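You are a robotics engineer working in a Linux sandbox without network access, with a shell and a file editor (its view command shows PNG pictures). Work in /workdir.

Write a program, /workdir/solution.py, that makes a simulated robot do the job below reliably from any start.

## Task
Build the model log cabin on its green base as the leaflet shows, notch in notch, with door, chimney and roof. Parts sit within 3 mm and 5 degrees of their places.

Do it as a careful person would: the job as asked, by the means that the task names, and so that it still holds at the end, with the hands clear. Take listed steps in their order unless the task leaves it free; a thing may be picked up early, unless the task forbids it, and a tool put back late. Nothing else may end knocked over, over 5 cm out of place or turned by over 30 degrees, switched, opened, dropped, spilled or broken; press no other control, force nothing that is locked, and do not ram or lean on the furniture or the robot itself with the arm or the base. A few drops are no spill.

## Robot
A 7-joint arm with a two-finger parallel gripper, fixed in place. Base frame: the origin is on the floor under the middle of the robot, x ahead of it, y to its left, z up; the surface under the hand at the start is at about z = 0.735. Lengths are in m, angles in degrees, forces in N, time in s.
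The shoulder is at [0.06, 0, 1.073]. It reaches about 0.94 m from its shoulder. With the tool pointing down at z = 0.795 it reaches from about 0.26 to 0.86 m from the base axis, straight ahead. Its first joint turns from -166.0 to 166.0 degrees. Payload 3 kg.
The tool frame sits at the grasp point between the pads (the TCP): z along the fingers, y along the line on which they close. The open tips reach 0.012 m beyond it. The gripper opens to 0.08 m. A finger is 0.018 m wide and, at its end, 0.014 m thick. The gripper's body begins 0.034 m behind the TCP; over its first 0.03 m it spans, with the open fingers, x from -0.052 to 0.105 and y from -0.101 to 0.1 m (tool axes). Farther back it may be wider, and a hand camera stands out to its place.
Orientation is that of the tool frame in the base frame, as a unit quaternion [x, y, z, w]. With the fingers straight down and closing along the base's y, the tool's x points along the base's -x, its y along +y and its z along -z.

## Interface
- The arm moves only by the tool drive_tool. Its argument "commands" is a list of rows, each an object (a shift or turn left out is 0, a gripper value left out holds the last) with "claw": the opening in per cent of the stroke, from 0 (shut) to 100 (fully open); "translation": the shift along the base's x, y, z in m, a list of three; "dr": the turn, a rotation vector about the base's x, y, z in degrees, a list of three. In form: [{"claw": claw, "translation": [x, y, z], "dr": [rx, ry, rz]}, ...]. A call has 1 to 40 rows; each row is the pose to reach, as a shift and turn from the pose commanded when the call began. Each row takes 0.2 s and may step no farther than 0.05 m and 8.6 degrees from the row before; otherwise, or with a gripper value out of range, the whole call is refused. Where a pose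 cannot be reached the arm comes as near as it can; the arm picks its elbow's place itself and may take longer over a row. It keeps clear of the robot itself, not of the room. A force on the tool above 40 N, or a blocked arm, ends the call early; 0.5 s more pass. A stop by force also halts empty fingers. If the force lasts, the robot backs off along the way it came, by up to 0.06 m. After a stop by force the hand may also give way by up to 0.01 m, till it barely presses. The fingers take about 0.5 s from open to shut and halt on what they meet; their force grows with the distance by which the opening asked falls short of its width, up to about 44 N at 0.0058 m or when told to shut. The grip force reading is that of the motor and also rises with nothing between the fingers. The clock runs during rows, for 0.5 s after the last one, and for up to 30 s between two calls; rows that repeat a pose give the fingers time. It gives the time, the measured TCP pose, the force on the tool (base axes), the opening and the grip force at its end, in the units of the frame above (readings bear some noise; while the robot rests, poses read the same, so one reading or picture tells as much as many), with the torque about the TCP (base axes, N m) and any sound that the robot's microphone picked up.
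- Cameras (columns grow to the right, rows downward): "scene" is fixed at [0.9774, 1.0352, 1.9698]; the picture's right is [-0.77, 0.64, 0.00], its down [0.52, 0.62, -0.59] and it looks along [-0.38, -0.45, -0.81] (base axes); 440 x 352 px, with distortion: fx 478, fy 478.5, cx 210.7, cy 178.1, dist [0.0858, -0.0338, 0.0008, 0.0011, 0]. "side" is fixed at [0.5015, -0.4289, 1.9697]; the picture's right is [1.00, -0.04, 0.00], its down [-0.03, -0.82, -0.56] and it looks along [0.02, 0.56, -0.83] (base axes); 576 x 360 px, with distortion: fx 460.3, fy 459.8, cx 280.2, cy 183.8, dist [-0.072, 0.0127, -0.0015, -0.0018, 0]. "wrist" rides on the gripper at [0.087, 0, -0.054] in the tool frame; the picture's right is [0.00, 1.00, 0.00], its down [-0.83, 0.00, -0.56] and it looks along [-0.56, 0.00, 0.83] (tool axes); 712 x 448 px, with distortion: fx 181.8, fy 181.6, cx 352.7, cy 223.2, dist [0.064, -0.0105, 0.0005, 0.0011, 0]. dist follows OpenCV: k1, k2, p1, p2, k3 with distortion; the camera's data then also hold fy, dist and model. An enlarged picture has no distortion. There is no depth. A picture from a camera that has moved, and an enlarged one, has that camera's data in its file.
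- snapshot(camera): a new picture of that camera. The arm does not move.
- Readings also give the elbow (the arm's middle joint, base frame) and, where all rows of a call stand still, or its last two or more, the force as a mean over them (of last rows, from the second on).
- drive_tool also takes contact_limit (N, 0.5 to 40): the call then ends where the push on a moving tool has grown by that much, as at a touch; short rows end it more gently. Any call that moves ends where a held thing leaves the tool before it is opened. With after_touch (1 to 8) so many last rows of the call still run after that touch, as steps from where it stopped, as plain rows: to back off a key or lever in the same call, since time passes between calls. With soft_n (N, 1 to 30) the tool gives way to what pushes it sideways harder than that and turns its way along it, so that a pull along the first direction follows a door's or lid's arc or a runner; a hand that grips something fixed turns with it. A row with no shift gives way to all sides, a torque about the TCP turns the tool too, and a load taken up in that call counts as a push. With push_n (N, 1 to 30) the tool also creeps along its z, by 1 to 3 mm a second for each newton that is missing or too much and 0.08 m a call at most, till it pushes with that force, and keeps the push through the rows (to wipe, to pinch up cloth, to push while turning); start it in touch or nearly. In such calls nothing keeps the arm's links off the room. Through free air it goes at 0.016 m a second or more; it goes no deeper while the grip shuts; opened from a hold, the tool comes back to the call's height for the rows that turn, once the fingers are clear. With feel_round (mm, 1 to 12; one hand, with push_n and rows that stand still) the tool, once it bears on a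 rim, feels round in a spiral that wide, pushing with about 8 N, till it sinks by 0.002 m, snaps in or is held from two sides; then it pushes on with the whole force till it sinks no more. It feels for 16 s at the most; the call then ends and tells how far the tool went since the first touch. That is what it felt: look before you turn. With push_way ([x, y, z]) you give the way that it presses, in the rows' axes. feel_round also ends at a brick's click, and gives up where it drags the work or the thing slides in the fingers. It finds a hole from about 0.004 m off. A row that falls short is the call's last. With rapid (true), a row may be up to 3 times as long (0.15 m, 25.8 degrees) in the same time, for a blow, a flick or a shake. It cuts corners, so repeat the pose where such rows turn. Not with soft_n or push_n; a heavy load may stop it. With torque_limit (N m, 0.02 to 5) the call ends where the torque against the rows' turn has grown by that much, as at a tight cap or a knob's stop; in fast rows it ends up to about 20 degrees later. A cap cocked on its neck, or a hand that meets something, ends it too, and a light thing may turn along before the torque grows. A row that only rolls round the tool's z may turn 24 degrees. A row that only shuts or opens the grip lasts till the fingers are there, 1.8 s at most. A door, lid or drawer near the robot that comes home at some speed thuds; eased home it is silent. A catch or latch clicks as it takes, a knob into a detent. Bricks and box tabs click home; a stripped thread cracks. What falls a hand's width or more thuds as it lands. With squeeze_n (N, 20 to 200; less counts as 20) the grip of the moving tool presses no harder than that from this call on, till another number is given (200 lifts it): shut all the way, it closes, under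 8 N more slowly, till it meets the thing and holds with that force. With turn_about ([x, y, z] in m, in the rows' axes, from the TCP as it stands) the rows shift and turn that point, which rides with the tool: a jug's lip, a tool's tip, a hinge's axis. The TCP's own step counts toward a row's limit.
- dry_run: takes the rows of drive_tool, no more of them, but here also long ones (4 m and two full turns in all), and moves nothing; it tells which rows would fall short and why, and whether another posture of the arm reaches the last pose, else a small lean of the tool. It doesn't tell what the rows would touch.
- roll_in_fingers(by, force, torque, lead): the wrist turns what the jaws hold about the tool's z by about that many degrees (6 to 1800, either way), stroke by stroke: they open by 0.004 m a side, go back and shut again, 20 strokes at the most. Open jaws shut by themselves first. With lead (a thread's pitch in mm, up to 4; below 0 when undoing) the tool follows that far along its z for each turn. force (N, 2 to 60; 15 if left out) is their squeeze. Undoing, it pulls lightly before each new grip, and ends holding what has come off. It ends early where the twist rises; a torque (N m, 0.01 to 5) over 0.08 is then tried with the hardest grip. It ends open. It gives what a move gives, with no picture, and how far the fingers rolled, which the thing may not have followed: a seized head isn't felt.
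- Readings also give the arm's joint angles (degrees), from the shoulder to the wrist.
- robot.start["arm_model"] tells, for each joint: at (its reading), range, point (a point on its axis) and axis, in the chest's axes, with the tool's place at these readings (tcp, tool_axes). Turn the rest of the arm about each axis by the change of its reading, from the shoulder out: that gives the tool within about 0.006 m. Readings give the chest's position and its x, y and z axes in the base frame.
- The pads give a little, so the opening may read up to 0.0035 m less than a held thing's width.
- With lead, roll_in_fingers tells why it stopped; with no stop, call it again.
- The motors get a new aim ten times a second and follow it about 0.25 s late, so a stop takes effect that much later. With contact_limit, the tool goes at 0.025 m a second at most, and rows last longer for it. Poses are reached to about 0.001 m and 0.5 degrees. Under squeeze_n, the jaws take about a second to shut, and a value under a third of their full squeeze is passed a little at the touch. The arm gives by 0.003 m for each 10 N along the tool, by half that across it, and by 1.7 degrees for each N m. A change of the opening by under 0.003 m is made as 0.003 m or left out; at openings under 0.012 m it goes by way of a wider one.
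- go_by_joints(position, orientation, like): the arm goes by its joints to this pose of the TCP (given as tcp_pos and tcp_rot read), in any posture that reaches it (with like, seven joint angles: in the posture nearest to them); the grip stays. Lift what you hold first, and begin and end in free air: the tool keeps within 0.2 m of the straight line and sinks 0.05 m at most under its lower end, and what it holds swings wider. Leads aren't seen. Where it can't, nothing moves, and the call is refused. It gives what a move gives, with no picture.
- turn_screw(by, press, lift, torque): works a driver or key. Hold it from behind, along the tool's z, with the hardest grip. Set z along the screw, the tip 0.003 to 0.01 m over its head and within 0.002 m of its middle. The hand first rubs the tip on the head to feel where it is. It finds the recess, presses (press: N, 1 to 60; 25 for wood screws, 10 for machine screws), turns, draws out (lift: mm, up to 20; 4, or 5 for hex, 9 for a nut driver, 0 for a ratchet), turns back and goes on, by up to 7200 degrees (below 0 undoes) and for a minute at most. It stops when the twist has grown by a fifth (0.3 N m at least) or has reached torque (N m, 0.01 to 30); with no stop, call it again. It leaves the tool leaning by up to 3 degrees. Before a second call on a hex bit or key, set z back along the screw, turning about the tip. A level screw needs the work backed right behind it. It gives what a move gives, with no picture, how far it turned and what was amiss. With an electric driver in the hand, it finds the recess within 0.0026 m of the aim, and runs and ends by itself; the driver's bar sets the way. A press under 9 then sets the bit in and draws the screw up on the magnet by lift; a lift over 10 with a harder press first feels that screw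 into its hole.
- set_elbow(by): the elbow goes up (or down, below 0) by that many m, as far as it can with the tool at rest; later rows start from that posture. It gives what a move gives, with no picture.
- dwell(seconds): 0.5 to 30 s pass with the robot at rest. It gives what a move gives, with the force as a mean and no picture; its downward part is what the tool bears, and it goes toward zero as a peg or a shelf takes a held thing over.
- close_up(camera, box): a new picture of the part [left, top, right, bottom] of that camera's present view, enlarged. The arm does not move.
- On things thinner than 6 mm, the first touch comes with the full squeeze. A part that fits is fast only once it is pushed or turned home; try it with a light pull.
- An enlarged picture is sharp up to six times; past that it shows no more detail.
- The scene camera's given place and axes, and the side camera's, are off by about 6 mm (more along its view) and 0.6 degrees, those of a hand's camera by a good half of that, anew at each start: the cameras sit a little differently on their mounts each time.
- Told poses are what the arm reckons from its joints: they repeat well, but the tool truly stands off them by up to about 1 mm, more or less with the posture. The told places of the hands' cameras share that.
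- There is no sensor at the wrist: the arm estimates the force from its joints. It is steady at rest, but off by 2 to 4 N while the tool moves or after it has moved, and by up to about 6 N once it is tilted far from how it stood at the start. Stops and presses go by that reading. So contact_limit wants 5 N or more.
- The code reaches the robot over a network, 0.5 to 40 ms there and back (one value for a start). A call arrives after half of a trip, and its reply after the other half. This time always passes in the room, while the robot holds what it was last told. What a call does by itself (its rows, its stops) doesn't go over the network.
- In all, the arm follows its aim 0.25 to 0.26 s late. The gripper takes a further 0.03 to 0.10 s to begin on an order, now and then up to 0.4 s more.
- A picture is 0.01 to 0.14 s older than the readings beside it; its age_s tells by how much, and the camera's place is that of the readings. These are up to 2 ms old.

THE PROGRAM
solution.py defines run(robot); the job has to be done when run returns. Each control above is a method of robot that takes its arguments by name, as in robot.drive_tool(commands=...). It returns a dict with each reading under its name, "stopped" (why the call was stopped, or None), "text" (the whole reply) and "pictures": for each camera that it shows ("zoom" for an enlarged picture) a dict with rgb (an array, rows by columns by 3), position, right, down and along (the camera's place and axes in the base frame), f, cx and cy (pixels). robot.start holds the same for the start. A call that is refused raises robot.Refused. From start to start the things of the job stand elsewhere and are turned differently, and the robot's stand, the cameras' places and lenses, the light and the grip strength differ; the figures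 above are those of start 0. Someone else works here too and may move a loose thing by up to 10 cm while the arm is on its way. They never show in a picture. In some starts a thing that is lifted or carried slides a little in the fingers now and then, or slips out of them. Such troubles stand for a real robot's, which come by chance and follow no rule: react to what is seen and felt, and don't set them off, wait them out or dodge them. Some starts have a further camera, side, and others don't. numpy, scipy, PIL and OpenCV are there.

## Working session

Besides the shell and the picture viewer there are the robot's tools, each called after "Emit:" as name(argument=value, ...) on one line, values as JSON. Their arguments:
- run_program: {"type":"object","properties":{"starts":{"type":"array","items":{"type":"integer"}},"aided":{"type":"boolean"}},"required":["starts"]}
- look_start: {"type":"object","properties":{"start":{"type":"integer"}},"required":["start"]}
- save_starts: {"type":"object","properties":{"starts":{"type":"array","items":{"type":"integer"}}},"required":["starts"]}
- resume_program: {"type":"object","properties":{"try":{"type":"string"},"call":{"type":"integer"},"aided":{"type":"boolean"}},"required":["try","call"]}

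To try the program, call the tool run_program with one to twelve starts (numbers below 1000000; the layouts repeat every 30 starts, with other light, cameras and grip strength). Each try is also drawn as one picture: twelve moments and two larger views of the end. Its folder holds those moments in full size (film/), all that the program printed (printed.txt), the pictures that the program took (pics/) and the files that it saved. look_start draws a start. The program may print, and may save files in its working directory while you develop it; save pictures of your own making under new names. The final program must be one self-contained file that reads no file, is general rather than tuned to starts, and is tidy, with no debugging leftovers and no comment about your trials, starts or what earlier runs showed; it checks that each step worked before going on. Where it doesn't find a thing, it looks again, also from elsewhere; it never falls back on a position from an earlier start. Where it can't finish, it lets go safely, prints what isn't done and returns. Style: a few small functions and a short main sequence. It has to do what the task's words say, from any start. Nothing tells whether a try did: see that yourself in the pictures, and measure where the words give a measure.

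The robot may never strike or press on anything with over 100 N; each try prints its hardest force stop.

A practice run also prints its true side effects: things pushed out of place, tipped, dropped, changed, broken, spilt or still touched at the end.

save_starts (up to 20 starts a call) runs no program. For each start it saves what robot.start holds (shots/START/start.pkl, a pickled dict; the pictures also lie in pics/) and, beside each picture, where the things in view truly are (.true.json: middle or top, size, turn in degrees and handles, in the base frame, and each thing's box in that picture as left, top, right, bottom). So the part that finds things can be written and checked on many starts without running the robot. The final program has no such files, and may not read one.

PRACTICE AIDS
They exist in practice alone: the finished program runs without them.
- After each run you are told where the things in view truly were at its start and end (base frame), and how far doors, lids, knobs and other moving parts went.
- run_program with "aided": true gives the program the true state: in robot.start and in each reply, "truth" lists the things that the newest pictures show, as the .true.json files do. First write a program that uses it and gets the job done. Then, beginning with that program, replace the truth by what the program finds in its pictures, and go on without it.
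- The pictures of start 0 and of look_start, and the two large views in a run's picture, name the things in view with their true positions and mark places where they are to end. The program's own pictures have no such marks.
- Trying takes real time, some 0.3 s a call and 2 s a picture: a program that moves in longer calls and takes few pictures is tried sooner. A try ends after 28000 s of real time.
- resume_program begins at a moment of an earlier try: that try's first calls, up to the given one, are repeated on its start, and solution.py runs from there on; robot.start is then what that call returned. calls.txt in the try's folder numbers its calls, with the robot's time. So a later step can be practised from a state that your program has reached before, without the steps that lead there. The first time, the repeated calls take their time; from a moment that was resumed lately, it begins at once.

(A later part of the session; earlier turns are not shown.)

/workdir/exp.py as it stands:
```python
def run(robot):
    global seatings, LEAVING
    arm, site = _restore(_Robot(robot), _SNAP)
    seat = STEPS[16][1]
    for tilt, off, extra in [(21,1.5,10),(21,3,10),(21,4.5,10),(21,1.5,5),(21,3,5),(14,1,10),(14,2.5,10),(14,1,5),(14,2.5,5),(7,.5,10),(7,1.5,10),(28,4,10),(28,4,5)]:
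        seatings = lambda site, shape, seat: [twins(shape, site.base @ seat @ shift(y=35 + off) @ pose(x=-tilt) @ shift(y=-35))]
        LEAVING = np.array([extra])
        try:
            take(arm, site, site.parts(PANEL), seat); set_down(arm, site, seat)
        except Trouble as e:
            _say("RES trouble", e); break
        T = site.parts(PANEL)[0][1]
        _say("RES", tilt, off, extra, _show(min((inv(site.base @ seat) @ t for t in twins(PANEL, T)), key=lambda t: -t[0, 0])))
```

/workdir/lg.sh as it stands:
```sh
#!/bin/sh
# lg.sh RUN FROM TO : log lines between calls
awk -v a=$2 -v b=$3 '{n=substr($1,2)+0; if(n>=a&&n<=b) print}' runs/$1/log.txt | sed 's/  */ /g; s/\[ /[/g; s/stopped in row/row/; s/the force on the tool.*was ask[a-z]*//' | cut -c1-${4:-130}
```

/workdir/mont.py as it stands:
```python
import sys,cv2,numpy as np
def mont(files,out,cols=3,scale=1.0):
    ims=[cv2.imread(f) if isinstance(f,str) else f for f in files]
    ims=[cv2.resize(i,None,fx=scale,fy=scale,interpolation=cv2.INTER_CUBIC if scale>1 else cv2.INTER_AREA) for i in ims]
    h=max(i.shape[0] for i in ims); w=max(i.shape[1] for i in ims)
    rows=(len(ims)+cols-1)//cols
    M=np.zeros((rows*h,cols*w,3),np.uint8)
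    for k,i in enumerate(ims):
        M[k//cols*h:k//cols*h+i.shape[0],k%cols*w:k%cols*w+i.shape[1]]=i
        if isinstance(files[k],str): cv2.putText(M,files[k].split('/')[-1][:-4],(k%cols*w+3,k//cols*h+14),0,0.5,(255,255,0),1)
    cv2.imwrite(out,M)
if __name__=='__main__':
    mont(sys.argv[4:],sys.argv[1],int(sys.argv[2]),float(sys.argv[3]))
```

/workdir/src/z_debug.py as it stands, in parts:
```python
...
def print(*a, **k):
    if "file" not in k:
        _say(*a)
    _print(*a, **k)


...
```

```bash
cd /workdir && cat src/z_debug.py lib.py mkres.py
```

```text
import pickle as _pickle
_S = {"n": 0, "log": [], "calls": 0, "snaps": []}
_np = np.set_printoptions(suppress=True, linewidth=200)
_KEY = {globals()[k]: k for k in "BASE MAT LEAFLET EASEL LONG SHORT RIDGE GABLE PANEL DOOR CHIMNEY".split()}


def _show(T):
    import warnings
    warnings.simplefilter("ignore")
    return np.r_[T[:3, 3] * 1e3, Rotation.from_matrix(T[:3, :3]).as_euler("xyz", degrees=True)].round(1)


def _say(*words):
    with open("log.txt", "a") as f:
        print(f"c{_S['calls']}", *words, file=f)


def log(tag, shape, score, T, view=None, extra=None, site=None):
    if site:
        _S["B"] = site.base
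        for sc, part in site.sightings:
            if site.holds(part):
                _say("   ", NAMES[part[0]], round(sc, 2), _show(inv(site.base) @ part[1]))
    B = np.eye(4) if site or "B" not in _S else _S["B"]
    _say(tag, NAMES.get(shape, ""), round(score, 2) if isinstance(score, float) else str(score)[:40], _show(inv(B) @ T),
         "" if extra is None else _show(extra), "" if view is None else f"pic{view.number}")
    if view is not None:
        _S["log"].append((tag, _KEY[shape], T, view.number, view.T))
        _pickle.dump(_S["log"], open("log.pkl", "wb"))


_init, _print, _build_in, _run = View.__init__, print, build_in, run


def print(*a, **k):
    if "file" not in k:
        _say(*a)
    _print(*a, **k)


def _counted(self, *a, **k):
    _init(self, *a, **k)
    self.number = _S["n"]
    _S["n"] += 1


View.__init__ = _counted


def build_in(arm, site, step):
    _S["snaps"].append(dict(calls=_S["calls"], what='make room', base=site.base, mount=arm.mount, eye=arm.eye, built=len(site.built),
                            lens={k: v for k, v in arm.lens.items() if k != "rgb"}, size=arm.lens["rgb"].shape,
                            start={k: arm.robot.start[k] for k in ("arm_model", "chest position") if k in arm.robot.start},
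                            T=arm.T, joints=arm.joints, gap=arm.gap,
                            fixtures=[(_KEY[s], T) for s, T in site.fixtures],
                            loose=[(sc, _KEY[p[0]], p[1]) for sc, p in site.sightings if site.holds(p)]))
    _pickle.dump(_S["snaps"], open("snaps.pkl", "wb"))
    _build_in(arm, site, step)


class _Robot:
    def __init__(self, robot):
        self._r, self.start, self.Refused = robot, robot.start, robot.Refused

    def __getattr__(self, name):
        def call(**k):
            _S["calls"] += 1
            try:
                reply = getattr(self._r, name)(**k)
            except self.Refused as e:
                _say("  ! refused", name, str(e)[:60], np.round(k.get("like", []), 0).tolist(), np.round(k.get("position", []), 3).tolist())
                raise
            if "joint angles" in reply and name != "close_up":
                with open("moves.txt", "a") as f:
                    _print(f"c{_S['calls']}", name[:5], reply["t"], reply["joint angles"], np.round(k.get("like", []), 0).tolist(),
                           reply["tcp_pos"], reply["contact_force"], reply["finger_gap"], file=f)
            if reply.get("stopped") or "sound" in reply["text"].lower():
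                _say("  !", name, str(reply.get("stopped"))[:70], reply.get("contact_force"), reply.get("finger_gap"),
                     [line[:80] for line in reply["text"].splitlines() if "sound" in line.lower()])
            return reply
        return call


def _restore(robot, snap):
    robot.start = dict(robot.start, **snap["start"], pictures={"wrist": dict(snap["lens"], rgb=np.zeros(snap["size"]))})
    arm = Arm(robot)
    arm.eye, arm.mount = snap["eye"], snap["mount"]
    site = Site(snap["base"])
    site.fixtures, site.built = [(globals()[k], pose((*T[:2, 3], site.floor), z=yaw_of(T))) for k, T in snap["fixtures"]], tuple(range(snap["built"]))
    for sc, k, T in snap["loose"]:
        site.note(sc, globals()[k], T)
    _S["B"], _S["calls"] = site.base, snap["calls"]
    return arm, site


def run(robot):
    _run(_Robot(robot))
import sys,time,glob,os,pickle,warnings; warnings.simplefilter('ignore')
for f in sorted(glob.glob('/workdir/src/*.py')): exec(compile(open(f).read(),f,'exec'))
from dv import load; from mont import mont; from truthlib import truth
np.set_printoptions(suppress=True,linewidth=200)
NAME={globals()[k]:k for k in 'BASE MAT LEAFLET EASEL LONG SHORT RIDGE GABLE PANEL DOOR CHIMNEY PALM CAMERA'.split()}
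KIND={'long toy log':LONG,'short toy log':SHORT,'toy gable':GABLE,'toy roof panel':PANEL,'toy ridge pole':RIDGE,'toy chimney':CHIMNEY}
def show(T): return np.r_[T[:3,3]*1e3,Rotation.from_matrix(T[:3,:3]).as_euler('xyz',degrees=True)].round(1)
def start(s): return pickle.load(open(f'/workdir/shots/{s%30}/start.pkl','rb'))
def wrist_view(p,s,mount=np.eye(4),gap=80):
    st=start(s); T=pose(st['tcp_pos']); T[:3,:3]=Rotation.from_quat(st['tcp_rot']).as_matrix()
    tool=camera_pose(p)@inv(inv(T)@camera_pose(st['pictures']['wrist']))
    v=View(p,mount,[(fingers(gap),tool),(PALM,tool@shift(z=-2))]); v.rgb=p['rgb']; v.tool=tool; return v
def draw(v,items,s=1,im=None,col=(255,255,0)):
    if im is None: im=cv2.resize(v.rgb[:,:,::-1],None,fx=s,fy=s,interpolation=cv2.INTER_CUBIC)
    for shape,T in items:
        i=v.visible(shape,T,[o for o in items if o[1] is not T])
        for p in v.project(apply(T,shape.point[i]))[0]: cv2.circle(im,tuple(np.round(((p+.5)*s-.5)*8).astype(int)),6,col,-1,cv2.LINE_AA,3)
    return im
def zooms(run): return [load(f) for f in sorted(glob.glob(f'/workdir/runs/{run}/pics/*zoom.png'))]
def truebase(s):
    b=[t for t in truth(s%30) if 'base' in t['name']][0]
    return pose((*b['centre'][:2],.762),z=b['yaw'])@pose((-.0135,0,0))

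def getsite(s):
    f=sorted(glob.glob(f'/workdir/runs/*_start{s}/snaps.pkl')); f=[x for x in f if pickle.load(open(x,'rb'))[0]['built']==0]
    if not f: return pickle.load(open(f'/workdir/tmp/site_{s}.pkl','rb'))
    n=pickle.load(open(f[-1],'rb'))[0]; return n['base'],n['fixtures'],[(k,T) for _,k,T in n['loose']]

def truesite(s,sign=1):
    B=truebase(s); S=Site(B); S.fixtures=[(MAT,B@shift(12,-49,TABLE)),(EASEL,B@shift(0,150,TABLE))]
    def drop(sh,T):
        p=apply(T,sh.point); return pose((0,0,np.max(S.ground(p)-p[:,2])))@T
    for t in truth(s%30):
        sh=KIND.get(t['name'])
        if sh is None or sh is CHIMNEY: continue
        roll=(t.get('tilt',0)+90)%180-90 if sh in LOGS else 0
        roll=roll if abs(roll)>8 else 0
        c=[drop(sh,pose((*t['centre'][:2],1),z=t['yaw'])@pose(y=b)@pose(x=a+roll*sign)) for b in np.arange(-8,8.1,.5) for a in (range(-14,15,2) if sh is PANEL else [0])] if t['centre'][2]<.755 or sh is PANEL else [drop(sh,pose((*t['centre'][:2],1),z=t['yaw'],x=roll*sign))]
        S.note(1,sh,min(c,key=lambda T:apply(T,sh.middle)[2]))
    S.note(1,DOOR,B@shift(-380,52,-18)); return S

def logged(run,n,gap=None):
    """view n of a run with logged camera pose, and its log entries"""
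    L=pickle.load(open(f'/workdir/runs/{run}/log.pkl','rb')); p=load(sorted(glob.glob(f'/workdir/runs/{run}/pics/*zoom.png'))[n])
    sn=pickle.load(open(f'/workdir/runs/{run}/snaps.pkl','rb'))[0]
    v=View(p,sn['mount']); v.rgb=p['rgb']; v.tool=camera_pose(p)@inv(sn['eye'])
    if gap: v.screens=[(fingers(gap),v.tool),(PALM,v.tool@shift(z=-2))]
    return v,[(tag,globals()[k],T) for tag,k,T,m,VT in L if m==n],sn

def snapsite(run,k=-1):
    sn=pickle.load(open(f'/workdir/runs/{run}/snaps.pkl','rb'))[k]
    S=Site(sn['base']); S.fixtures=[(globals()[n],T) for n,T in sn['fixtures']]; S.built=tuple(range(sn['built']))
    for sc,n,T in sn['loose']: S.note(sc,globals()[n],T)
    return S,sn
def zoomview(run,n,sn,gap=8):
    p=load(sorted(glob.glob(f'/workdir/runs/{run}/pics/*zoom.png'))[n])
    v=View(p,sn['mount']); v.rgb=p['rgb']; v.tool=camera_pose(p)@inv(sn['eye']); v.screens=[(fingers(gap),v.tool),(PALM,v.tool@shift(z=-2))]
    return v
# mkres.py RUN CALLS [exp.py]: solution.py that resumes at the snapshot taken at that call; no CALLS lists them
import sys,pickle,glob,base64
run=sys.argv[1]; snaps=pickle.load(open(f'runs/{run}/snaps.pkl','rb'))
if len(sys.argv)==2: print([(s['calls'],s['built']) for s in snaps if s['what']=='make room']); sys.exit()
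snap=[s for s in snaps if s['calls']<=int(sys.argv[2])][-1]
src=''.join(open(f).read() for f in sorted(glob.glob('src/*.py')))
src+=f'\n\nimport base64\n_SNAP=_pickle.loads(base64.b64decode({base64.b64encode(pickle.dumps(snap))!r}))\n'
src+=open(sys.argv[3]).read() if len(sys.argv)>3 else '''
def run(robot):
    arm, site = _restore(_Robot(robot), _SNAP)
    try:
        build(arm, site)
    except Trouble as e:
        print('Not done', e)
    withdraw(arm, site)
'''
open('solution.py','w').write(src); print(snap['calls'],snap['built'])
```

```bash
cd /workdir && ls runs/039_start6 runs/039_start6/film && grep -n "gable\|Trying\|!" runs/039_start6/log.txt | sed 's/  */ /g; s/\[ /[/g' | cut -c1-170 | head -50
```

```text
runs/039_start6:
calls.txt
film
film.png
log.pkl
log.txt
moves.txt
pics
printed.txt
snaps.pkl
solution.py

runs/039_start6/film:
00_0s.png
01_43s.png
02_123s.png
03_180s.png
04_252s.png
05_407s.png
06_595s.png
07_945s.png
08_1106s.png
09_1293s.png
10_1621s.png
11_1822s.png
3:c28 ! drive_tool stopped in row 17: the force on the tool changed by as much as was ask [-0.3, -0.1, 2.1] 0.0 []
13:c42 gable 0.64 [252.8 79.9 -5.8 1.4 -0.3 -0.3]
22:c42 gable 0.68 [252. 30.2 -6.3 0.9 -0. -0.1]
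35:c69 ! drive_tool stopped in row 3: the force on the tool changed by as much as was aske [-1.9, -0.8, 2.4] 0.03 []
36:c69 Trying again: stopped in row 3: the force on the tool changed by as much as was asked; the commanded pose now lies on the row's line, as far along as the tool got
92:c204 ! drive_tool stopped in row 2: the force on the tool changed by as much as was aske [-0.1, -0.2, 0.5] 0.0396 []
93:c204 Trying again: stopped in row 2: the force on the tool changed by as much as was asked; the commanded pose now lies on the row's line, as far along as the tool got
98:c279 ! drive_tool stopped in row 3: the held thing left the tool; the commanded pose is [1.1, -0.3, -0.7] 0.0 []
99:c279 Trying again: the short log slipped out of the fingers
142:c467 ! drive_tool stopped in row 2: the force on the tool changed by as much as was aske [-1.3, 0.1, 2.3] 0.0394 []
143:c467 Trying again: stopped in row 2: the force on the tool changed by as much as was asked; the commanded pose now lies on the row's line, as far along as the tool go
175:c548 ! drive_tool stopped in row 16: the held thing left the tool; the commanded pose is [0.2, 1.2, -0.3] 0.0 []
176:c548 Trying again: the door slipped out of the fingers
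194:c608 sight gable 0.67 [252. 51. -6.1 96.1 0.3 0.1] pic152
195:c611 sight gable 0.69 [252.6 51. -6.3 95.9 0.3 0.1] pic153
196:c611 take gable 4.4 [246.1 30.3 2.4 -173.9 15.2 1.7] [-6.5 10.7 19.7 90. 0. -15. ] 
197:c615 ! drive_tool stopped in row 4: the held thing left the tool; the commanded pose is [0.4, 0.4, -1.4] 0.0 []
198:c615 Trying again: the gable slipped out of the fingers
199:c632 sight gable 0.67 [247.5 54.4 -6.2 96.1 0.2 -0.3] pic157
200:c632 take gable 4.44 [327.5 49.2 0.8 -173.7 15.1 1.3] [80.1 7.7 3.9 90. 0. -15. ] 
201:c637 load gable 0.56 [248.4 54. 34.2 96. -0.1 -0. ] [1. 0.3 -0.5 -0.3 -0. -0.3] pic158
202:c642 load gable 0.49 [281.7 -169.8 89.1 -87.8 -89.6 87.7] [-0.4 -0.1 -0.2 -0.1 0.2 -0.1] pic159
203:c645 down gable 0 [282.4 -168.9 65.3 122.9 -89.7 -122.9] [0.2 -0.4 -0.4 0.2 -0.3 0.1] 
204:c645 down gable 0 [282.4 -168.9 65.3 122.9 -89.7 -122.9] [0.2 -0.4 -0.4 0.2 -0.3 0.1] 
205:c648 seated gable 0.52 [282.7 -168.4 63.9 -148.5 -89.9 148.3] [-1.1 1.3 -0.9 -0.2 -0.1 0.1] pic160
206:c653 sight gable 0.43 [281.1 -169.5 64.4 164.9 -89.5 -165.3] pic161
207:c653 take gable 3.1 [251.9 -169.4 101.2 -179.5 -75.5 -0.9] [37. 0. 28.9 180. 15. 0. ] 
208:c658 load gable 0.35 [280.7 -166.4 104.9 103.1 -87.4 -99.8] [0.4 -0.2 -0.2 4. -0.3 1.5] pic162
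209:c665 load gable 0.52 [57.5 0.7 98.5 -3. 0.1 -88.7] [0.8 0.1 1. -3.2 0.1 -1. ] pic163
211:c667 load gable 0.59 [59.2 1.2 99.5 -0.9 -0. -89.4] [-0.1 0.2 -0.3 -1. 0.1 -0.5] pic164
213:c670 down gable 0 [60.5 0.4 74.9 0.3 -0.5 -90.2] [-0.3 0.1 -1.1 0.3 0.5 -0.1] 
214:c670 down gable 0 [60.5 0.4 74.9 0.3 -0.5 -90.2] [-0.3 0.1 -1.1 0.3 0.5 -0.1] 
216:c673 seated gable 0.42 [62.8 -4.7 66.4 1.6 -7.3 -92.1] [5.4 2.3 -7.2 1.6 -7.3 -1.9] pic165
217:c676 sight gable 0.58 [60.2 1.2 73.7 -0.2 0. -90.4] pic166
218:c678 sight gable 0.51 [60.5 1.1 73.9 0.1 -0.2 -90.4] pic167
219:c678 take gable 0.83 [60.2 -34.8 103. -179.9 -0.2 -90.4] [36. 0. 29. 180. 0. 0.] 
220:c683 load gable 0.51 [61.5 0.3 115.6 0.2 0.7 -90.8] [1.4 0.2 -1.5 -0.1 -0.8 0.4] pic168
221:c685 load gable 0.54 [60.9 0.4 99.1 0.1 0.1 -90.4] [-0.1 -0.3 0.6 0.3 -0.1 0. ] pic169
223:c688 down gable 0 [60.4 1.2 76. -0.1 0.1 -90.4] [-0.4 0.1 -2. -0.1 -0.1 0.2] 
224:c691 down gable 0 [60.6 1.4 75.8 0.2 0.5 -90. ] [-0.5 -0.3 -1.5 0.2 -0.5 -0.2] 
225:c692 down gable 0.7 [60.9 0.4 75.6 0.1 0.3 -90.1] [0.5 -0.5 -1.5 0.1 -0.3 -0.1] 
226:c693 down gable -0.7 [60.5 1.6 75.4 0.1 0.4 -90. ] [-0.8 -0.2 -1.2 0.1 -0.4 -0.2] 
227:c693 down gable -0.7 [60.5 1.6 75.4 0.1 0.4 -90. ] [-0.8 -0.2 -1.2 0.1 -0.4 -0.2] 
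229:c696 seated gable 0.55 [59.6 2. 73.9 0.1 -0.1 -89.7] [-0.9 -0.5 -0.3 0.1 -0.1 0.4] pic170
230:c696 Trying again: no gable can be gripped
231:c705 Trying again: no gable can be gripped
232:c712 Trying again: no gable can be gripped
233:c719 Trying again: no gable can be gripped
234:c748 Trying again: no gable can be gripped
235:c756 Trying again: no gable can be gripped
```

View /workdir/runs/039_start6/film.png

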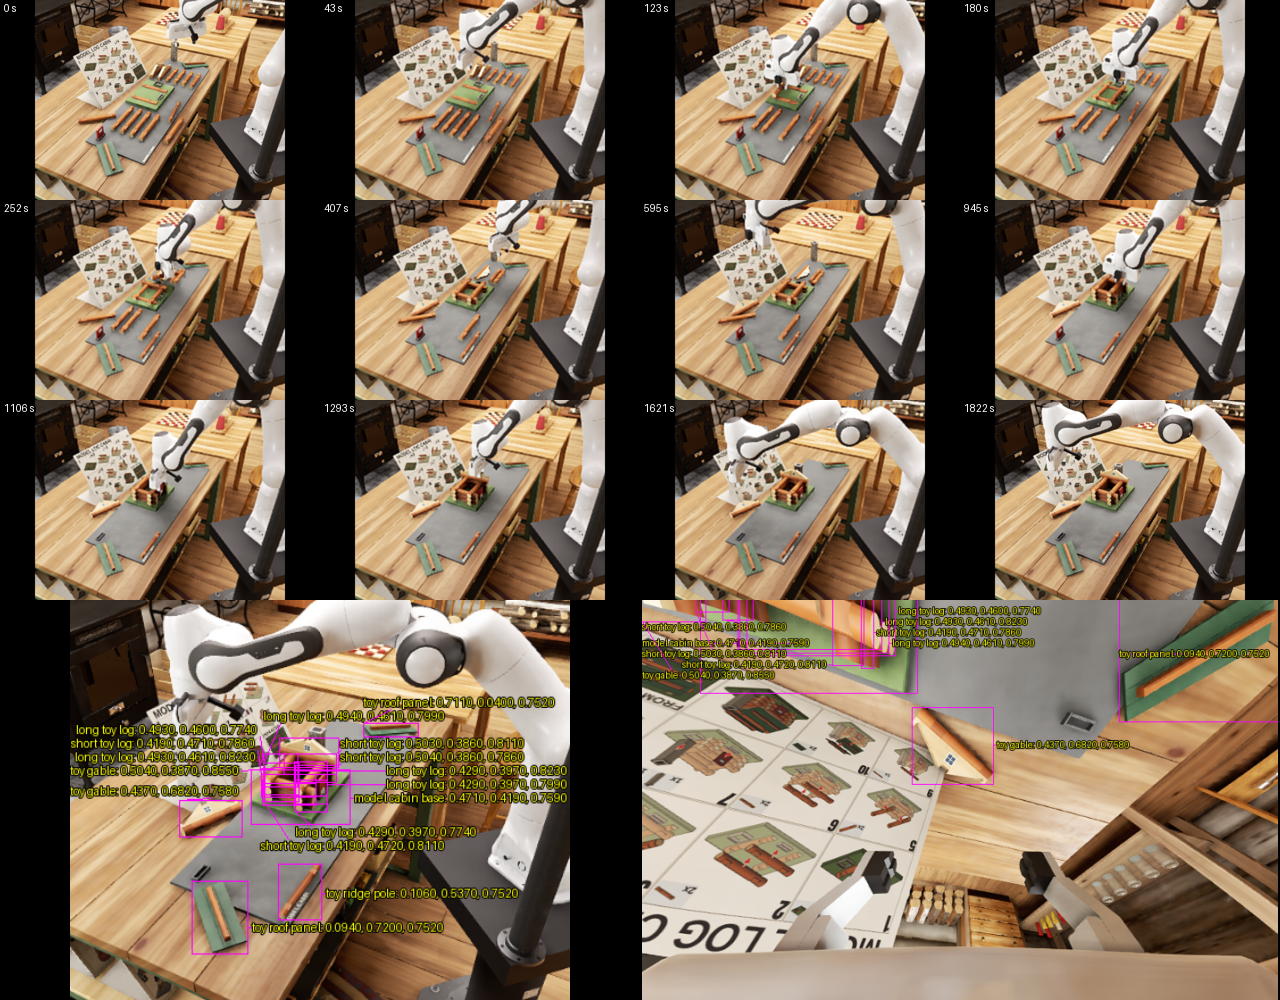

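```bash
cd /workdir && sed -n 5,36p runs/039_start6/log.txt | sed 's/  */ /g; s/\[ /[/g' | cut -c1-130; ./lg.sh 039_start6 200 215; ./lg.sh 039_start6 460 480; ./lg.sh 039_start6 545 632;  grep -E "^c(6[6-9]|20[2-4]|46[5-7]) " runs/039_start6/moves.txt | cut -c1-190
```

```text
c32 fixture 0.63 [572.8 523.7 734.5 -0. -0. -50.6] 
c42 long log 0.56 [-186. -225.8 -14.8 -2.8 -0.5 -1.4]
c42 roof panel 0.61 [-464.4 -52.6 -14.6 -0.4 -3.1 51. ]
c42 long log 0.59 [-228.6 30.1 -5.9 6.3 -0.1 -0. ]
c42 door 0.66 [-380.5 50.6 -17.7 -0.8 0.9 2. ]
c42 short log 0.56 [253.1 -169.7 -5.2 0.7 0.7 -0.1]
c42 short log 0.54 [252.8 -119.3 -5.3 4.3 0.9 0.1]
c42 roof panel 0.6 [450.9 -96.2 -14.9 1. -4.3 133.5]
c42 gable 0.64 [252.8 79.9 -5.8 1.4 -0.3 -0.3]
c42 chimney 0.6 [447.2 47.5 -16.8 2.7 0.1 146. ]
c42 ridge pole 0.61 [-64.8 -173.5 -9.9 0. 1.2 6. ]
c42 long log 0.68 [-227.9 -119.8 -5.9 5. -0.4 -0. ]
c42 long log 0.64 [-227.9 -70.3 -5.2 4.4 -1.2 -0.4]
c42 long log 0.56 [-228.1 -20.9 -4.4 5.2 -2.2 -1.2]
c42 long log 0.53 [-280.9 142. -7.2 0.2 5.3 127.4]
c42 short log 0.66 [251.9 -70. -5.2 0.9 1.3 0.2]
c42 short log 0.66 [252. -20.3 -5.1 3.5 1.4 0.5]
c42 gable 0.68 [252. 30.2 -6.3 0.9 -0. -0.1]
c42 setup 0 [460.1 427.8 761.5 0. 0. -45. ] [-0.6 -1.1 -3.1 0.1 0. -0.1] 
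c47 sight long log 0.73 [-227.8 -70.2 -6.2 0.5 -0. -0.1] pic15
c47 take long log 0.38 [-227.8 -70.3 -2.2 -179.5 -0. -0.1] [-0. 0. 4. 180. 0. 0.] 
c52 load long log 0.61 [-227.6 -69.9 33.8 0.6 -0.1 -0.1] [0.5 -0.4 0.4 -0.1 0.1 0. ] pic16
c56 load long log 0.6 [-0.6 44.4 37.6 0.2 0. -0.1] [0.1 0.3 -0.2 0. -0. 0. ] pic17
c56 base 0.69 [0.3 0. 0.4 0. -0. -0. ] [0.3 0. 0.4 0. -0. -0. ] pic17
c59 down long log 0 [0.8 45. 13.3 -0.2 0.4 -0.1] [0.5 -0. -0.6 -0.2 -0.4 0.1] 
c59 down long log 0 [0.8 45. 13.3 -0.2 0.4 -0.1] [0.5 -0. -0.6 -0.2 -0.4 0.1] 
c62 base 0.69 [0.4 0.1 0.4 0. -0. -0. ] [0.2 0.1 0. 0. -0. -0. ] pic18
c62 seated long log 0.68 [0.8 45. 12.7 -0.6 -0.2 -0.1] [0.4 -0.1 -0. -0.7 -0.2 -0.1] pic18
c67 sight long log 0.69 [-185.4 -226.1 -14.7 -0.2 0. -1.4] pic19
c67 take long log 0.9 [-148.8 -226.9 -10.7 179.8 0. -1.4] [36.6 0. 4. 180. 0. 0. ] 
c69 ! drive_tool stopped in row 3: the force on the tool changed by as much as was aske [-1.9, -0.8, 2.4] 0.03 []
c69 Trying again: stopped in row 3: the force on the tool changed by as much as was asked; the commanded pose now lies on the row'
c202 sight short log 0.73 [252.4 -70.2 -5.9 0.8 -0. -0.1] pic47
c202 take short log 1.08 [252.4 -71.7 2. -169.2 -0. -0.1] [-0. -1.4 7.9 -170. -0. 0. ] 
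c204 ! drive_tool row 2:  [-0.1, -0.2, 0.5] 0.0396 []
c204 Trying again: row 2: ; the commanded pose now lies on the row's line, as far along as the tool got
c463 sight long log 0.65 [-281.5 144. -10.7 2. 3.2 128.7] pic121
c465 sight long log 0.66 [-281.3 143.9 -10.8 0.2 3.3 128.7] pic122
c465 take long log 2.21 [-304.2 170.3 -5.2 -170.1 11.5 -48.7] [34.5 1.3 7.6 -169.7 14.8 -177.3] 
c467 ! drive_tool row 2:  [-1.3, 0.1, 2.3] 0.0394 []
c467 Trying again: row 2: ; the commanded pose now lies on the row's line, as far along as the tool got
c546 load door 0.76 [-379.4 55. 22.6 1.8 0.1 -0.3] [1.3 0.2 -1.1 -0.1 -1.7 0.1] pic140
c548 ! drive_tool row 16: the held thing left the tool; the commanded pose is [0.2, 1.2, -0.3] 0.0 []
c548 Trying again: the door slipped out of the fingers
c559 sight door 0.7 [-329.5 48.6 1.8 -174.3 -89.1 -1. ] pic143
c562 sight door 0.82 [-330. 48.3 1.1 32. -89.5 152.7] pic144
c562 take door 3.54 [-280.3 52.6 14.9 179.7 29.6 4.6] [13.5 0. 50. 180. -60. 180. ] 
c567 load door 0.7 [-329.4 47.5 43.5 176.6 -87.9 8.7] [0.4 0.1 -0.9 0. -2.7 -0.5] pic145
c575 load door 0.67 [259.4 -160.5 7.7 -1.1 0.1 89.7] [-0. 0.1 -1. 0.2 0.6 1.2] pic146
c578 down door 0 [258.9 -159.7 -16.9 -0.2 -0.6 90.1] [0.5 -0.3 -1.7 0.2 -0.6 0.1] 
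c578 down door 0 [258.9 -159.7 -16.9 -0.2 -0.6 90.1] [0.5 -0.3 -1.7 0.2 -0.6 0.1] 
c581 seated door 0.79 [258.2 -162.7 -20.1 -0.3 0.7 90.4] [-1.3 0.1 -2.1 -0.3 0.7 0.4] pic147
c586 sight door 0.65 [257.6 -163. -18.7 0.5 0.1 90. ] pic148
c586 take door 0.38 [262.1 -162.9 33.3 179.9 0.5 -0. ] [-0. -4. 52. 180. 0. -90.] 
c591 load door 0.55 [257.1 -163. 22.7 2.6 -0.2 89.6] [1.3 0.7 -1. 0.3 -1.9 0.5] pic149
c596 load door 0.49 [0.1 -66.4 25.3 -1. 0.2 -0.3] [-0.7 -0.8 0.2 -0.2 1.1 -0. ] pic150
c596 base 0.46 [0.3 1.4 0.1 0. -0. -0.2] [0.1 0.4 -0.5 0. 0. 0.1] pic150
c599 down door 0 [0.1 -65.6 0.8 -0.3 0.2 -0.3] [-0.4 -0.1 -0.7 -0.2 0.3 0.1] 
c599 down door 0 [0.1 -65.6 0.8 -0.3 0.2 -0.3] [-0.4 -0.1 -0.7 -0.2 0.3 0.1] 
c602 base 0.48 [0.1 1.3 0.1 0. -0. -0.2] [-0.2 -0.1 -0. 0. -0. -0. ] pic151
c602 seated door 0.54 [-0.2 -66.3 0.2 0.4 0.1 -0.3] [-0. -0.5 0.1 0.4 0.1 -0.1] pic151
c608 sight gable 0.67 [252. 51. -6.1 96.1 0.3 0.1] pic152
c611 sight gable 0.69 [252.6 51. -6.3 95.9 0.3 0.1] pic153
c611 take gable 4.4 [246.1 30.3 2.4 -173.9 15.2 1.7] [-6.5 10.7 19.7 90. 0. -15. ] 
c615 ! drive_tool row 4: the held thing left the tool; the commanded pose is [0.4, 0.4, -1.4] 0.0 []
c615 Trying again: the gable slipped out of the fingers
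c632 sight gable 0.67 [247.5 54.4 -6.2 96.1 0.2 -0.3] pic157
c632 take gable 4.44 [327.5 49.2 0.8 -173.7 15.1 1.3] [80.1 7.7 3.9 90. 0. -15. ] 
c66 drive 135.0 [68.8, 10.4, 1.3, 154.0, 2.2, 18.2, -65.4] [] [0.1958, 0.3756, 0.8108] [-0.5, 0.2, 1.1] 0.0302
c68 drive 136.1 [69.6, 14.9, 0.4, 155.1, 0.0, 10.0, -63.8] [] [0.195, 0.3727, 0.786] [-0.2, 0.3, -0.2] 0.0302
c69 drive 138.2 [69.7, 21.3, 0.2, 153.4, -0.7, 5.3, -63.1] [] [0.1946, 0.3736, 0.7557] [-1.9, -0.8, 2.4] 0.03
c203 drive 317.5 [16.1, 27.8, 4.6, 130.7, 12.3, 12.0, -126.9] [] [0.5835, 0.194, 0.7978] [-1.1, 0.1, 0.4] 0.0394
c204 drive 319.4 [16.1, 31.8, 5.0, 128.9, 12.0, 9.7, -126.2] [] [0.5862, 0.1976, 0.7741] [-0.1, -0.2, 0.5] 0.0396
c466 drive 902.5 [70.0, 65.0, -1.1, 61.5, -9.0, 39.8, -9.4] [] [0.3589, 0.7569, 0.7895] [0.4, -1.0, -0.6] 0.0394
c467 drive 904.4 [69.4, 70.3, -0.6, 55.2, -8.6, 40.9, -10.1] [] [0.3641, 0.7622, 0.7664] [-1.3, 0.1, 2.3] 0.0394
```

```bash
cd /workdir && ./lg.sh 039_start6 204 300; grep -E "^c(20[4-9]|2[1-7][0-9]) " runs/039_start6/moves.txt | sed 's/  */ /g' | awk '{print}' | cut -c1-175 | head -70; python - <<'E'
from mont import mont
import cv2,numpy as np
a=[cv2.imread(f'runs/039_start6/film/{n}.png') for n in ('04_252s','05_407s')]
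print(a[0].shape)
cv2.imwrite('tmp/f.png',np.hstack([cv2.resize(x,None,fx=1.5,fy=1.5) for x in a]))
E
```

```text
c204 ! drive_tool row 2:  [-0.1, -0.2, 0.5] 0.0396 []
c204 Trying again: row 2: ; the commanded pose now lies on the row's line, as far along as the tool got
c271 sight short log 0.76 [252.3 -69.7 -5.4 -0.4 -0.2 -0.2] pic68
c273 sight short log 0.75 [252.4 -69.8 -5.1 -0.3 -0.3 -0.3] pic69
c273 take short log 3.55 [318.6 -70. 14.9 -179.7 -0.3 -90.3] [66.4 -0. 19.7 180. 0. -90. ] 
c278 load short log 0.71 [252.2 -69.2 34.2 -0.5 0.1 -0. ] [-0.7 0.1 1.5 -0.6 0.7 -0.3] pic70
c279 ! drive_tool row 3: the held thing left the tool; the commanded pose is [1.1, -0.3, -0.7] 0.0 []
c279 Trying again: the short log slipped out of the fingers
c204 drive 319.4 [16.1, 31.8, 5.0, 128.9, 12.0, 9.7, -126.2] [] [0.5862, 0.1976, 0.7741] [-0.1, -0.2, 0.5] 0.0396
c205 drive 320.3 [16.1, 31.8, 4.9, 128.9, 12.0, 9.7, -126.1] [] [0.5862, 0.1976, 0.7741] [-0.3, -0.2, 0.2] 0.0394
c206 drive 321.2 [16.1, 31.8, 4.9, 128.9, 12.0, 9.7, -126.1] [] [0.5861, 0.1976, 0.7741] [-0.3, -0.2, 0.1] 0.0475
c207 drive 322.5 [15.5, 21.8, 4.7, 133.2, 10.8, 15.5, -125.0] [] [0.5777, 0.189, 0.8329] [-0.7, 0.5, -1.4] 0.0475
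c208 drive 324.0 [15.1, 8.4, 4.5, 133.3, 8.4, 28.8, -122.1] [] [0.578, 0.1889, 0.9341] [-0.9, 0.3, -1.2] 0.0475
c209 go_by 327.6 [22.9, 5.3, -2.3, 119.4, 0.0, 55.3, 0.2] [21.0, 5.0, 0.0, 119.0, -0.0, 55.0, -0.0] [0.586, 0.1979, 1.022] [-0.5, -0.4, -0.9] 0.0475
c211 go_by 342.1 [24.8, 30.3, 0.1, 96.2, 0.0, 53.6, 0.2] [25.0, 30.0, 0.0, 96.0, -0.0, 53.0, -0.0] [0.6731, 0.2846, 0.9345] [0.1, -0.7, 0.1] 0.0475
c212 drive 343.0 [24.7, 30.6, 0.2, 96.3, 0.0, 53.2, -0.3] [] [0.6734, 0.2847, 0.9313] [-0.1, -0.1, -0.3] 0.0475
c214 go_by 346.5 [28.3, 39.2, 2.0, 81.9, -1.5, 59.1, 0.8] [30.0, 39.0, 0.0, 82.0, -0.0, 59.0, -0.0] [0.6865, 0.3598, 0.931] [-0.1, -1.1, -1.1] 0.0475
c216 drive 349.7 [28.3, 38.8, 2.1, 81.9, -1.5, 59.3, 0.8] [] [0.6861, 0.36, 0.9351] [-0.9, -0.1, -1.8] 0.0475
c217 go_by 351.7 [44.0, 31.9, 2.5, 83.2, -1.4, 65.2, 21.7] [46.0, 32.0, 0.0, 83.0, -0.0, 65.0, 21.0] [0.5518, 0.5082, 1.0031] [-1.0, 0.4, -0.5] 0.0475
c218 go_by 353.6 [60.9, 24.7, 1.6, 84.8, -0.7, 70.4, 42.6] [62.0, 25.0, 0.0, 84.0, -0.0, 71.0, 42.0] [0.3801, 0.6056, 1.069] [0.3, -0.8, -0.2] 0.0475
c219 go_by 354.9 [75.5, 17.7, 3.5, 86.0, -1.3, 76.4, 64.3] [78.0, 18.0, 0.0, 86.0, -0.0, 76.0, 64.0] [0.192, 0.6415, 1.1313] [-0.1, -0.5, -0.5] 0.0475
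c222 go_by 357.1 [54.8, 16.4, 2.6, 87.9, -0.8, 75.7, 62.4] [55.0, 17.0, 2.0, 88.0, -1.0, 76.0, 63.0] [0.413, 0.5446, 1.1312] [0.4, -1.0, -0.4] 0.0475
c223 go_by 358.5 [34.7, 15.0, 0.9, 89.8, -0.2, 74.9, 60.7] [34.0, 15.0, 1.0, 89.0, -0.0, 75.0, 61.0] [0.5835, 0.3728, 1.1315] [-0.7, 0.0, 0.2] 0.0475
c224 go_by 360.6 [14.6, 14.2, -0.8, 91.1, 0.2, 74.7, 58.9] [14.0, 14.0, 0.0, 91.0, -0.0, 75.0, 59.0] [0.6788, 0.1539, 1.1311] [-1.6, 0.1, 0.1] 0.0475
c227 go_by 361.8 [24.7, 5.9, 6.3, 101.8, -0.8, 72.1, 76.3] [31.0, 6.0, -0.0, 102.0, 0.0, 72.0, 76.0] [0.5709, 0.3033, 1.1341] [-0.2, -1.1, -0.4] 0.0475
c228 go_by 363.1 [32.7, -2.3, 14.4, 112.3, 0.5, 69.8, 92.0] [47.0, -2.0, 0.0, 112.0, -0.0, 70.0, 92.0] [0.4309, 0.403, 1.1313] [1.0, -0.5, -1.1] 0.0475
c231 go_by 385.8 [39.0, 3.2, 21.6, 121.2, -0.8, 55.8, 46.8] [53.0, 3.0, 7.0, 121.0, 0.0, 56.0, 46.0] [0.3311, 0.48, 1.0301] [-0.5, -0.3, -0.3] 0.0475
c232 go_by 387.6 [75.0, 8.5, -1.2, 129.9, 0.5, 41.8, -0.6] [74.0, 8.0, 0.0, 130.0, -0.0, 42.0, -0.0] [0.2082, 0.5115, 0.9344] [0.5, -0.5, 0.1] 0.0475
c234 go_by 391.7 [71.4, 32.6, -1.0, 90.3, 0.6, 57.2, -0.6] [71.0, 33.0, -1.0, 90.0, 0.0, 57.0, -0.0] [0.2909, 0.6552, 0.9485] [-1.2, -1.3, 0.5] 0.0475
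c235 go_by 393.6 [67.8, 56.8, -1.2, 50.4, 1.3, 72.8, -0.5] [67.0, 57.0, -0.0, 50.0, 0.0, 73.0, -0.0] [0.3647, 0.7273, 0.9347] [-1.3, -1.3, -0.8] 0.0475
c236 drive 394.5 [68.1, 56.8, -1.4, 50.9, 1.0, 72.2, -0.2] [] [0.3636, 0.7278, 0.9314] [-1.1, 0.3, -1.0] 0.0475
c238 go_by 398.0 [50.6, 43.1, -0.5, 73.1, 0.3, 63.8, 0.0] [51.0, 43.0, -1.0, 73.0, 1.0, 64.0, -0.0] [0.5366, 0.5731, 0.9454] [-1.5, 0.6, 0.6] 0.0475
c239 go_by 400.1 [33.4, 29.7, 0.2, 94.6, 0.0, 55.5, 0.3] [34.0, 30.0, -1.0, 95.0, 0.0, 56.0, -0.0] [0.627, 0.3761, 0.9509] [-0.8, -0.2, 0.5] 0.0475
c240 go_by 402.2 [17.5, 16.2, -0.8, 116.6, 0.3, 47.1, -0.1] [17.0, 16.0, -0.0, 117.0, 0.0, 47.0, -0.0] [0.6288, 0.1708, 0.9463] [-0.7, 0.3, -0.6] 0.0475
c241 go_by 403.6 [8.6, 2.5, -8.5, 138.7, 0.5, 38.7, -0.4] [-0.0, 3.0, 0.0, 138.0, -0.0, 39.0, -0.0] [0.5498, -0.0005, 0.9314] [-0.6, 0.2, 0.0] 0.0475
c243 go_by 406.9 [28.6, 8.7, -6.2, 129.5, -0.1, 41.9, 0.1] [29.0, 9.0, -6.0, 130.0, 0.0, 42.0, -0.0] [0.5551, 0.2019, 0.935] [0.0, -0.7, -0.5] 0.0475
c244 go_by 408.4 [48.7, 14.5, -4.3, 120.9, 0.0, 44.3, -0.1] [49.0, 15.0, -4.0, 121.0, 0.0, 45.0, -0.0] [0.4723, 0.4028, 0.9365] [0.6, -0.5, 0.0] 0.0475
c245 go_by 410.4 [66.4, 20.6, 0.0, 111.8, -0.9, 47.6, 0.5] [69.0, 21.0, -2.0, 112.0, 0.0, 48.0, -0.0] [0.3082, 0.5633, 0.9349] [-0.8, -0.4, 0.1] 0.0475
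c246 go_by 411.8 [90.3, 26.6, -2.0, 102.9, 0.9, 50.8, -0.4] [89.0, 27.0, 0.0, 103.0, -0.0, 51.0, -0.0] [0.0772, 0.6509, 0.9311] [0.3, 0.3, 0.5] 0.0475
c248 go_by 416.6 [78.4, 4.1, -8.4, 132.5, 1.0, 43.4, -0.7] [71.0, 4.0, -1.0, 133.0, 0.0, 44.0, -0.0] [0.2366, 0.4852, 0.953] [-0.1, 0.0, 0.0] 0.0475
c249 go_by 418.2 [50.7, -18.6, 0.9, 162.3, 0.4, 36.2, -0.3] [51.0, -19.0, 0.0, 162.0, -0.0, 36.0, -0.0] [0.2841, 0.2814, 0.9317] [-0.6, 1.6, 0.6] 0.0475
c251 go_by 421.4 [66.2, -5.5, 4.0, 147.1, 0.6, 38.4, -0.3] [70.0, -6.0, 0.0, 147.0, 0.0, 38.0, -0.0] [0.2101, 0.4168, 0.9386] [0.9, -0.9, -0.1] 0.0475
c252 go_by 422.8 [84.2, 7.6, 4.3, 131.8, -0.7, 40.9, 0.8] [89.0, 7.0, 0.0, 132.0, -0.0, 41.0, -0.0] [0.0729, 0.5236, 0.9309] [0.5, -0.8, 0.5] 0.0475
c254 go_by 427.0 [80.8, 1.5, 2.3, 139.7, 0.0, 38.9, -0.2] [83.0, 1.0, 0.0, 140.0, -0.0, 39.0, -0.0] [0.1177, 0.4798, 0.932] [-1.2, 0.3, -0.7] 0.0475
c256 go_by 430.8 [70.8, 4.2, -4.3, 136.1, 0.8, 39.9, -1.1] [66.0, 4.0, 1.0, 136.0, -0.0, 40.0, -0.0] [0.2592, 0.46, 0.9318] [-2.2, 0.0, -0.3] 0.0475
c257 go_by 432.9 [49.6, 6.9, 0.7, 132.6, -0.3, 40.5, 0.4] [50.0, 7.0, 0.0, 133.0, -0.0, 41.0, -0.0] [0.392, 0.4005, 0.9319] [-0.2, -0.2, 0.1] 0.0475
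c259 go_by 438.5 [40.9, 8.3, 6.1, 112.4, -0.8, 59.4, -89.6] [47.0, 8.0, 0.0, 112.0, -0.0, 59.0, -90.0] [0.4619, 0.428, 1.0418] [-1.3, 0.3, -0.2] 0.0475
c261 go_by 470.3 [57.2, 14.5, 2.2, 103.4, -0.2, 62.1, -89.7] [56.0, 15.0, 3.0, 104.0, -0.0, 62.0, -90.0] [0.3794, 0.5369, 1.0442] [-0.6, -0.4, -0.2] 0.0475
c262 go_by 472.2 [71.6, 20.8, 0.4, 94.6, -0.4, 64.7, -89.9] [72.0, 21.0, 0.0, 95.0, -0.0, 65.0, -90.0] [0.2651, 0.6266, 1.0417] [0.1, 0.7, 0.4] 0.0475
c264 go_by 503.5 [55.9, 19.7, -1.3, 96.2, 0.1, 64.2, -90.2] [55.0, 20.0, 0.0, 96.0, -0.0, 64.0, -90.0] [0.4372, 0.5337, 1.0418] [-1.2, -0.5, -0.2] 0.0475
c265 go_by 505.5 [38.8, 18.6, -0.9, 98.0, 0.4, 63.3, -90.0] [38.0, 19.0, 0.0, 98.0, -0.0, 64.0, -90.0] [0.5702, 0.3989, 1.0411] [0.1, -0.5, -0.2] 0.0475
c266 go_by 506.7 [19.8, 17.4, 1.4, 99.7, -0.4, 62.8, -89.7] [21.0, 17.0, 0.0, 100.0, -0.0, 63.0, -90.0] [0.6585, 0.2299, 1.0417] [0.1, 0.9, 0.8] 0.0475
c268 drive 513.5 [19.8, 17.5, 1.3, 99.6, -0.6, 62.8, -89.8] [] [0.6591, 0.2291, 1.0414] [0.1, 1.1, -0.2] 0.0334
c269 go_by 515.7 [15.8, 21.0, -0.1, 110.1, -2.9, 53.9, -27.1] [16.0, 21.0, -0.0, 110.0, -3.0, 54.0, -27.0] [0.6425, 0.1573, 0.9346] [-0.9, 1.6, 0.5] 0.0334
c270 drive 517.2 [15.8, 31.1, -0.1, 111.1, -4.0, 43.1, -25.9] [] [0.6422, 0.158, 0.8344] [-0.4, 0.3, -0.4] 0.0334
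c272 drive 519.0 [13.6, 28.3, 1.4, 117.0, -1.8, 35.0, -28.9] [] [0.6358, 0.1539, 0.8361] [0.3, -0.8, -1.6] 0.0334
c274 drive 520.1 [13.6, 31.3, 1.2, 116.7, -1.9, 32.3, -28.4] [] [0.6354, 0.1525, 0.8111] [0.6, -0.4, 0.9] 0.0334
c275 drive 522.2 [14.0, 35.8, 0.9, 115.7, -2.5, 28.4, -27.8] [] [0.636, 0.153, 0.7764] [0.1, 0.4, 0.8] 0.0334
c276 drive 523.1 [13.5, 35.7, 1.3, 116.0, -2.1, 27.9, -28.2] [] [0.6359, 0.1529, 0.7763] [0.3, -0.4, 0.5] 0.0161
c277 drive 524.4 [13.3, 30.5, 1.6, 117.2, -2.0, 31.9, -28.3] [] [0.6359, 0.1531, 0.8168] [-0.7, -0.4, -1.1] 0.0161
c279 drive 525.5 [13.0, 25.6, 1.9, 117.8, -1.8, 36.2, -28.5] [] [0.6358, 0.1531, 0.857] [1.1, -0.3, -0.7] 0.0
(400, 640, 3)
```

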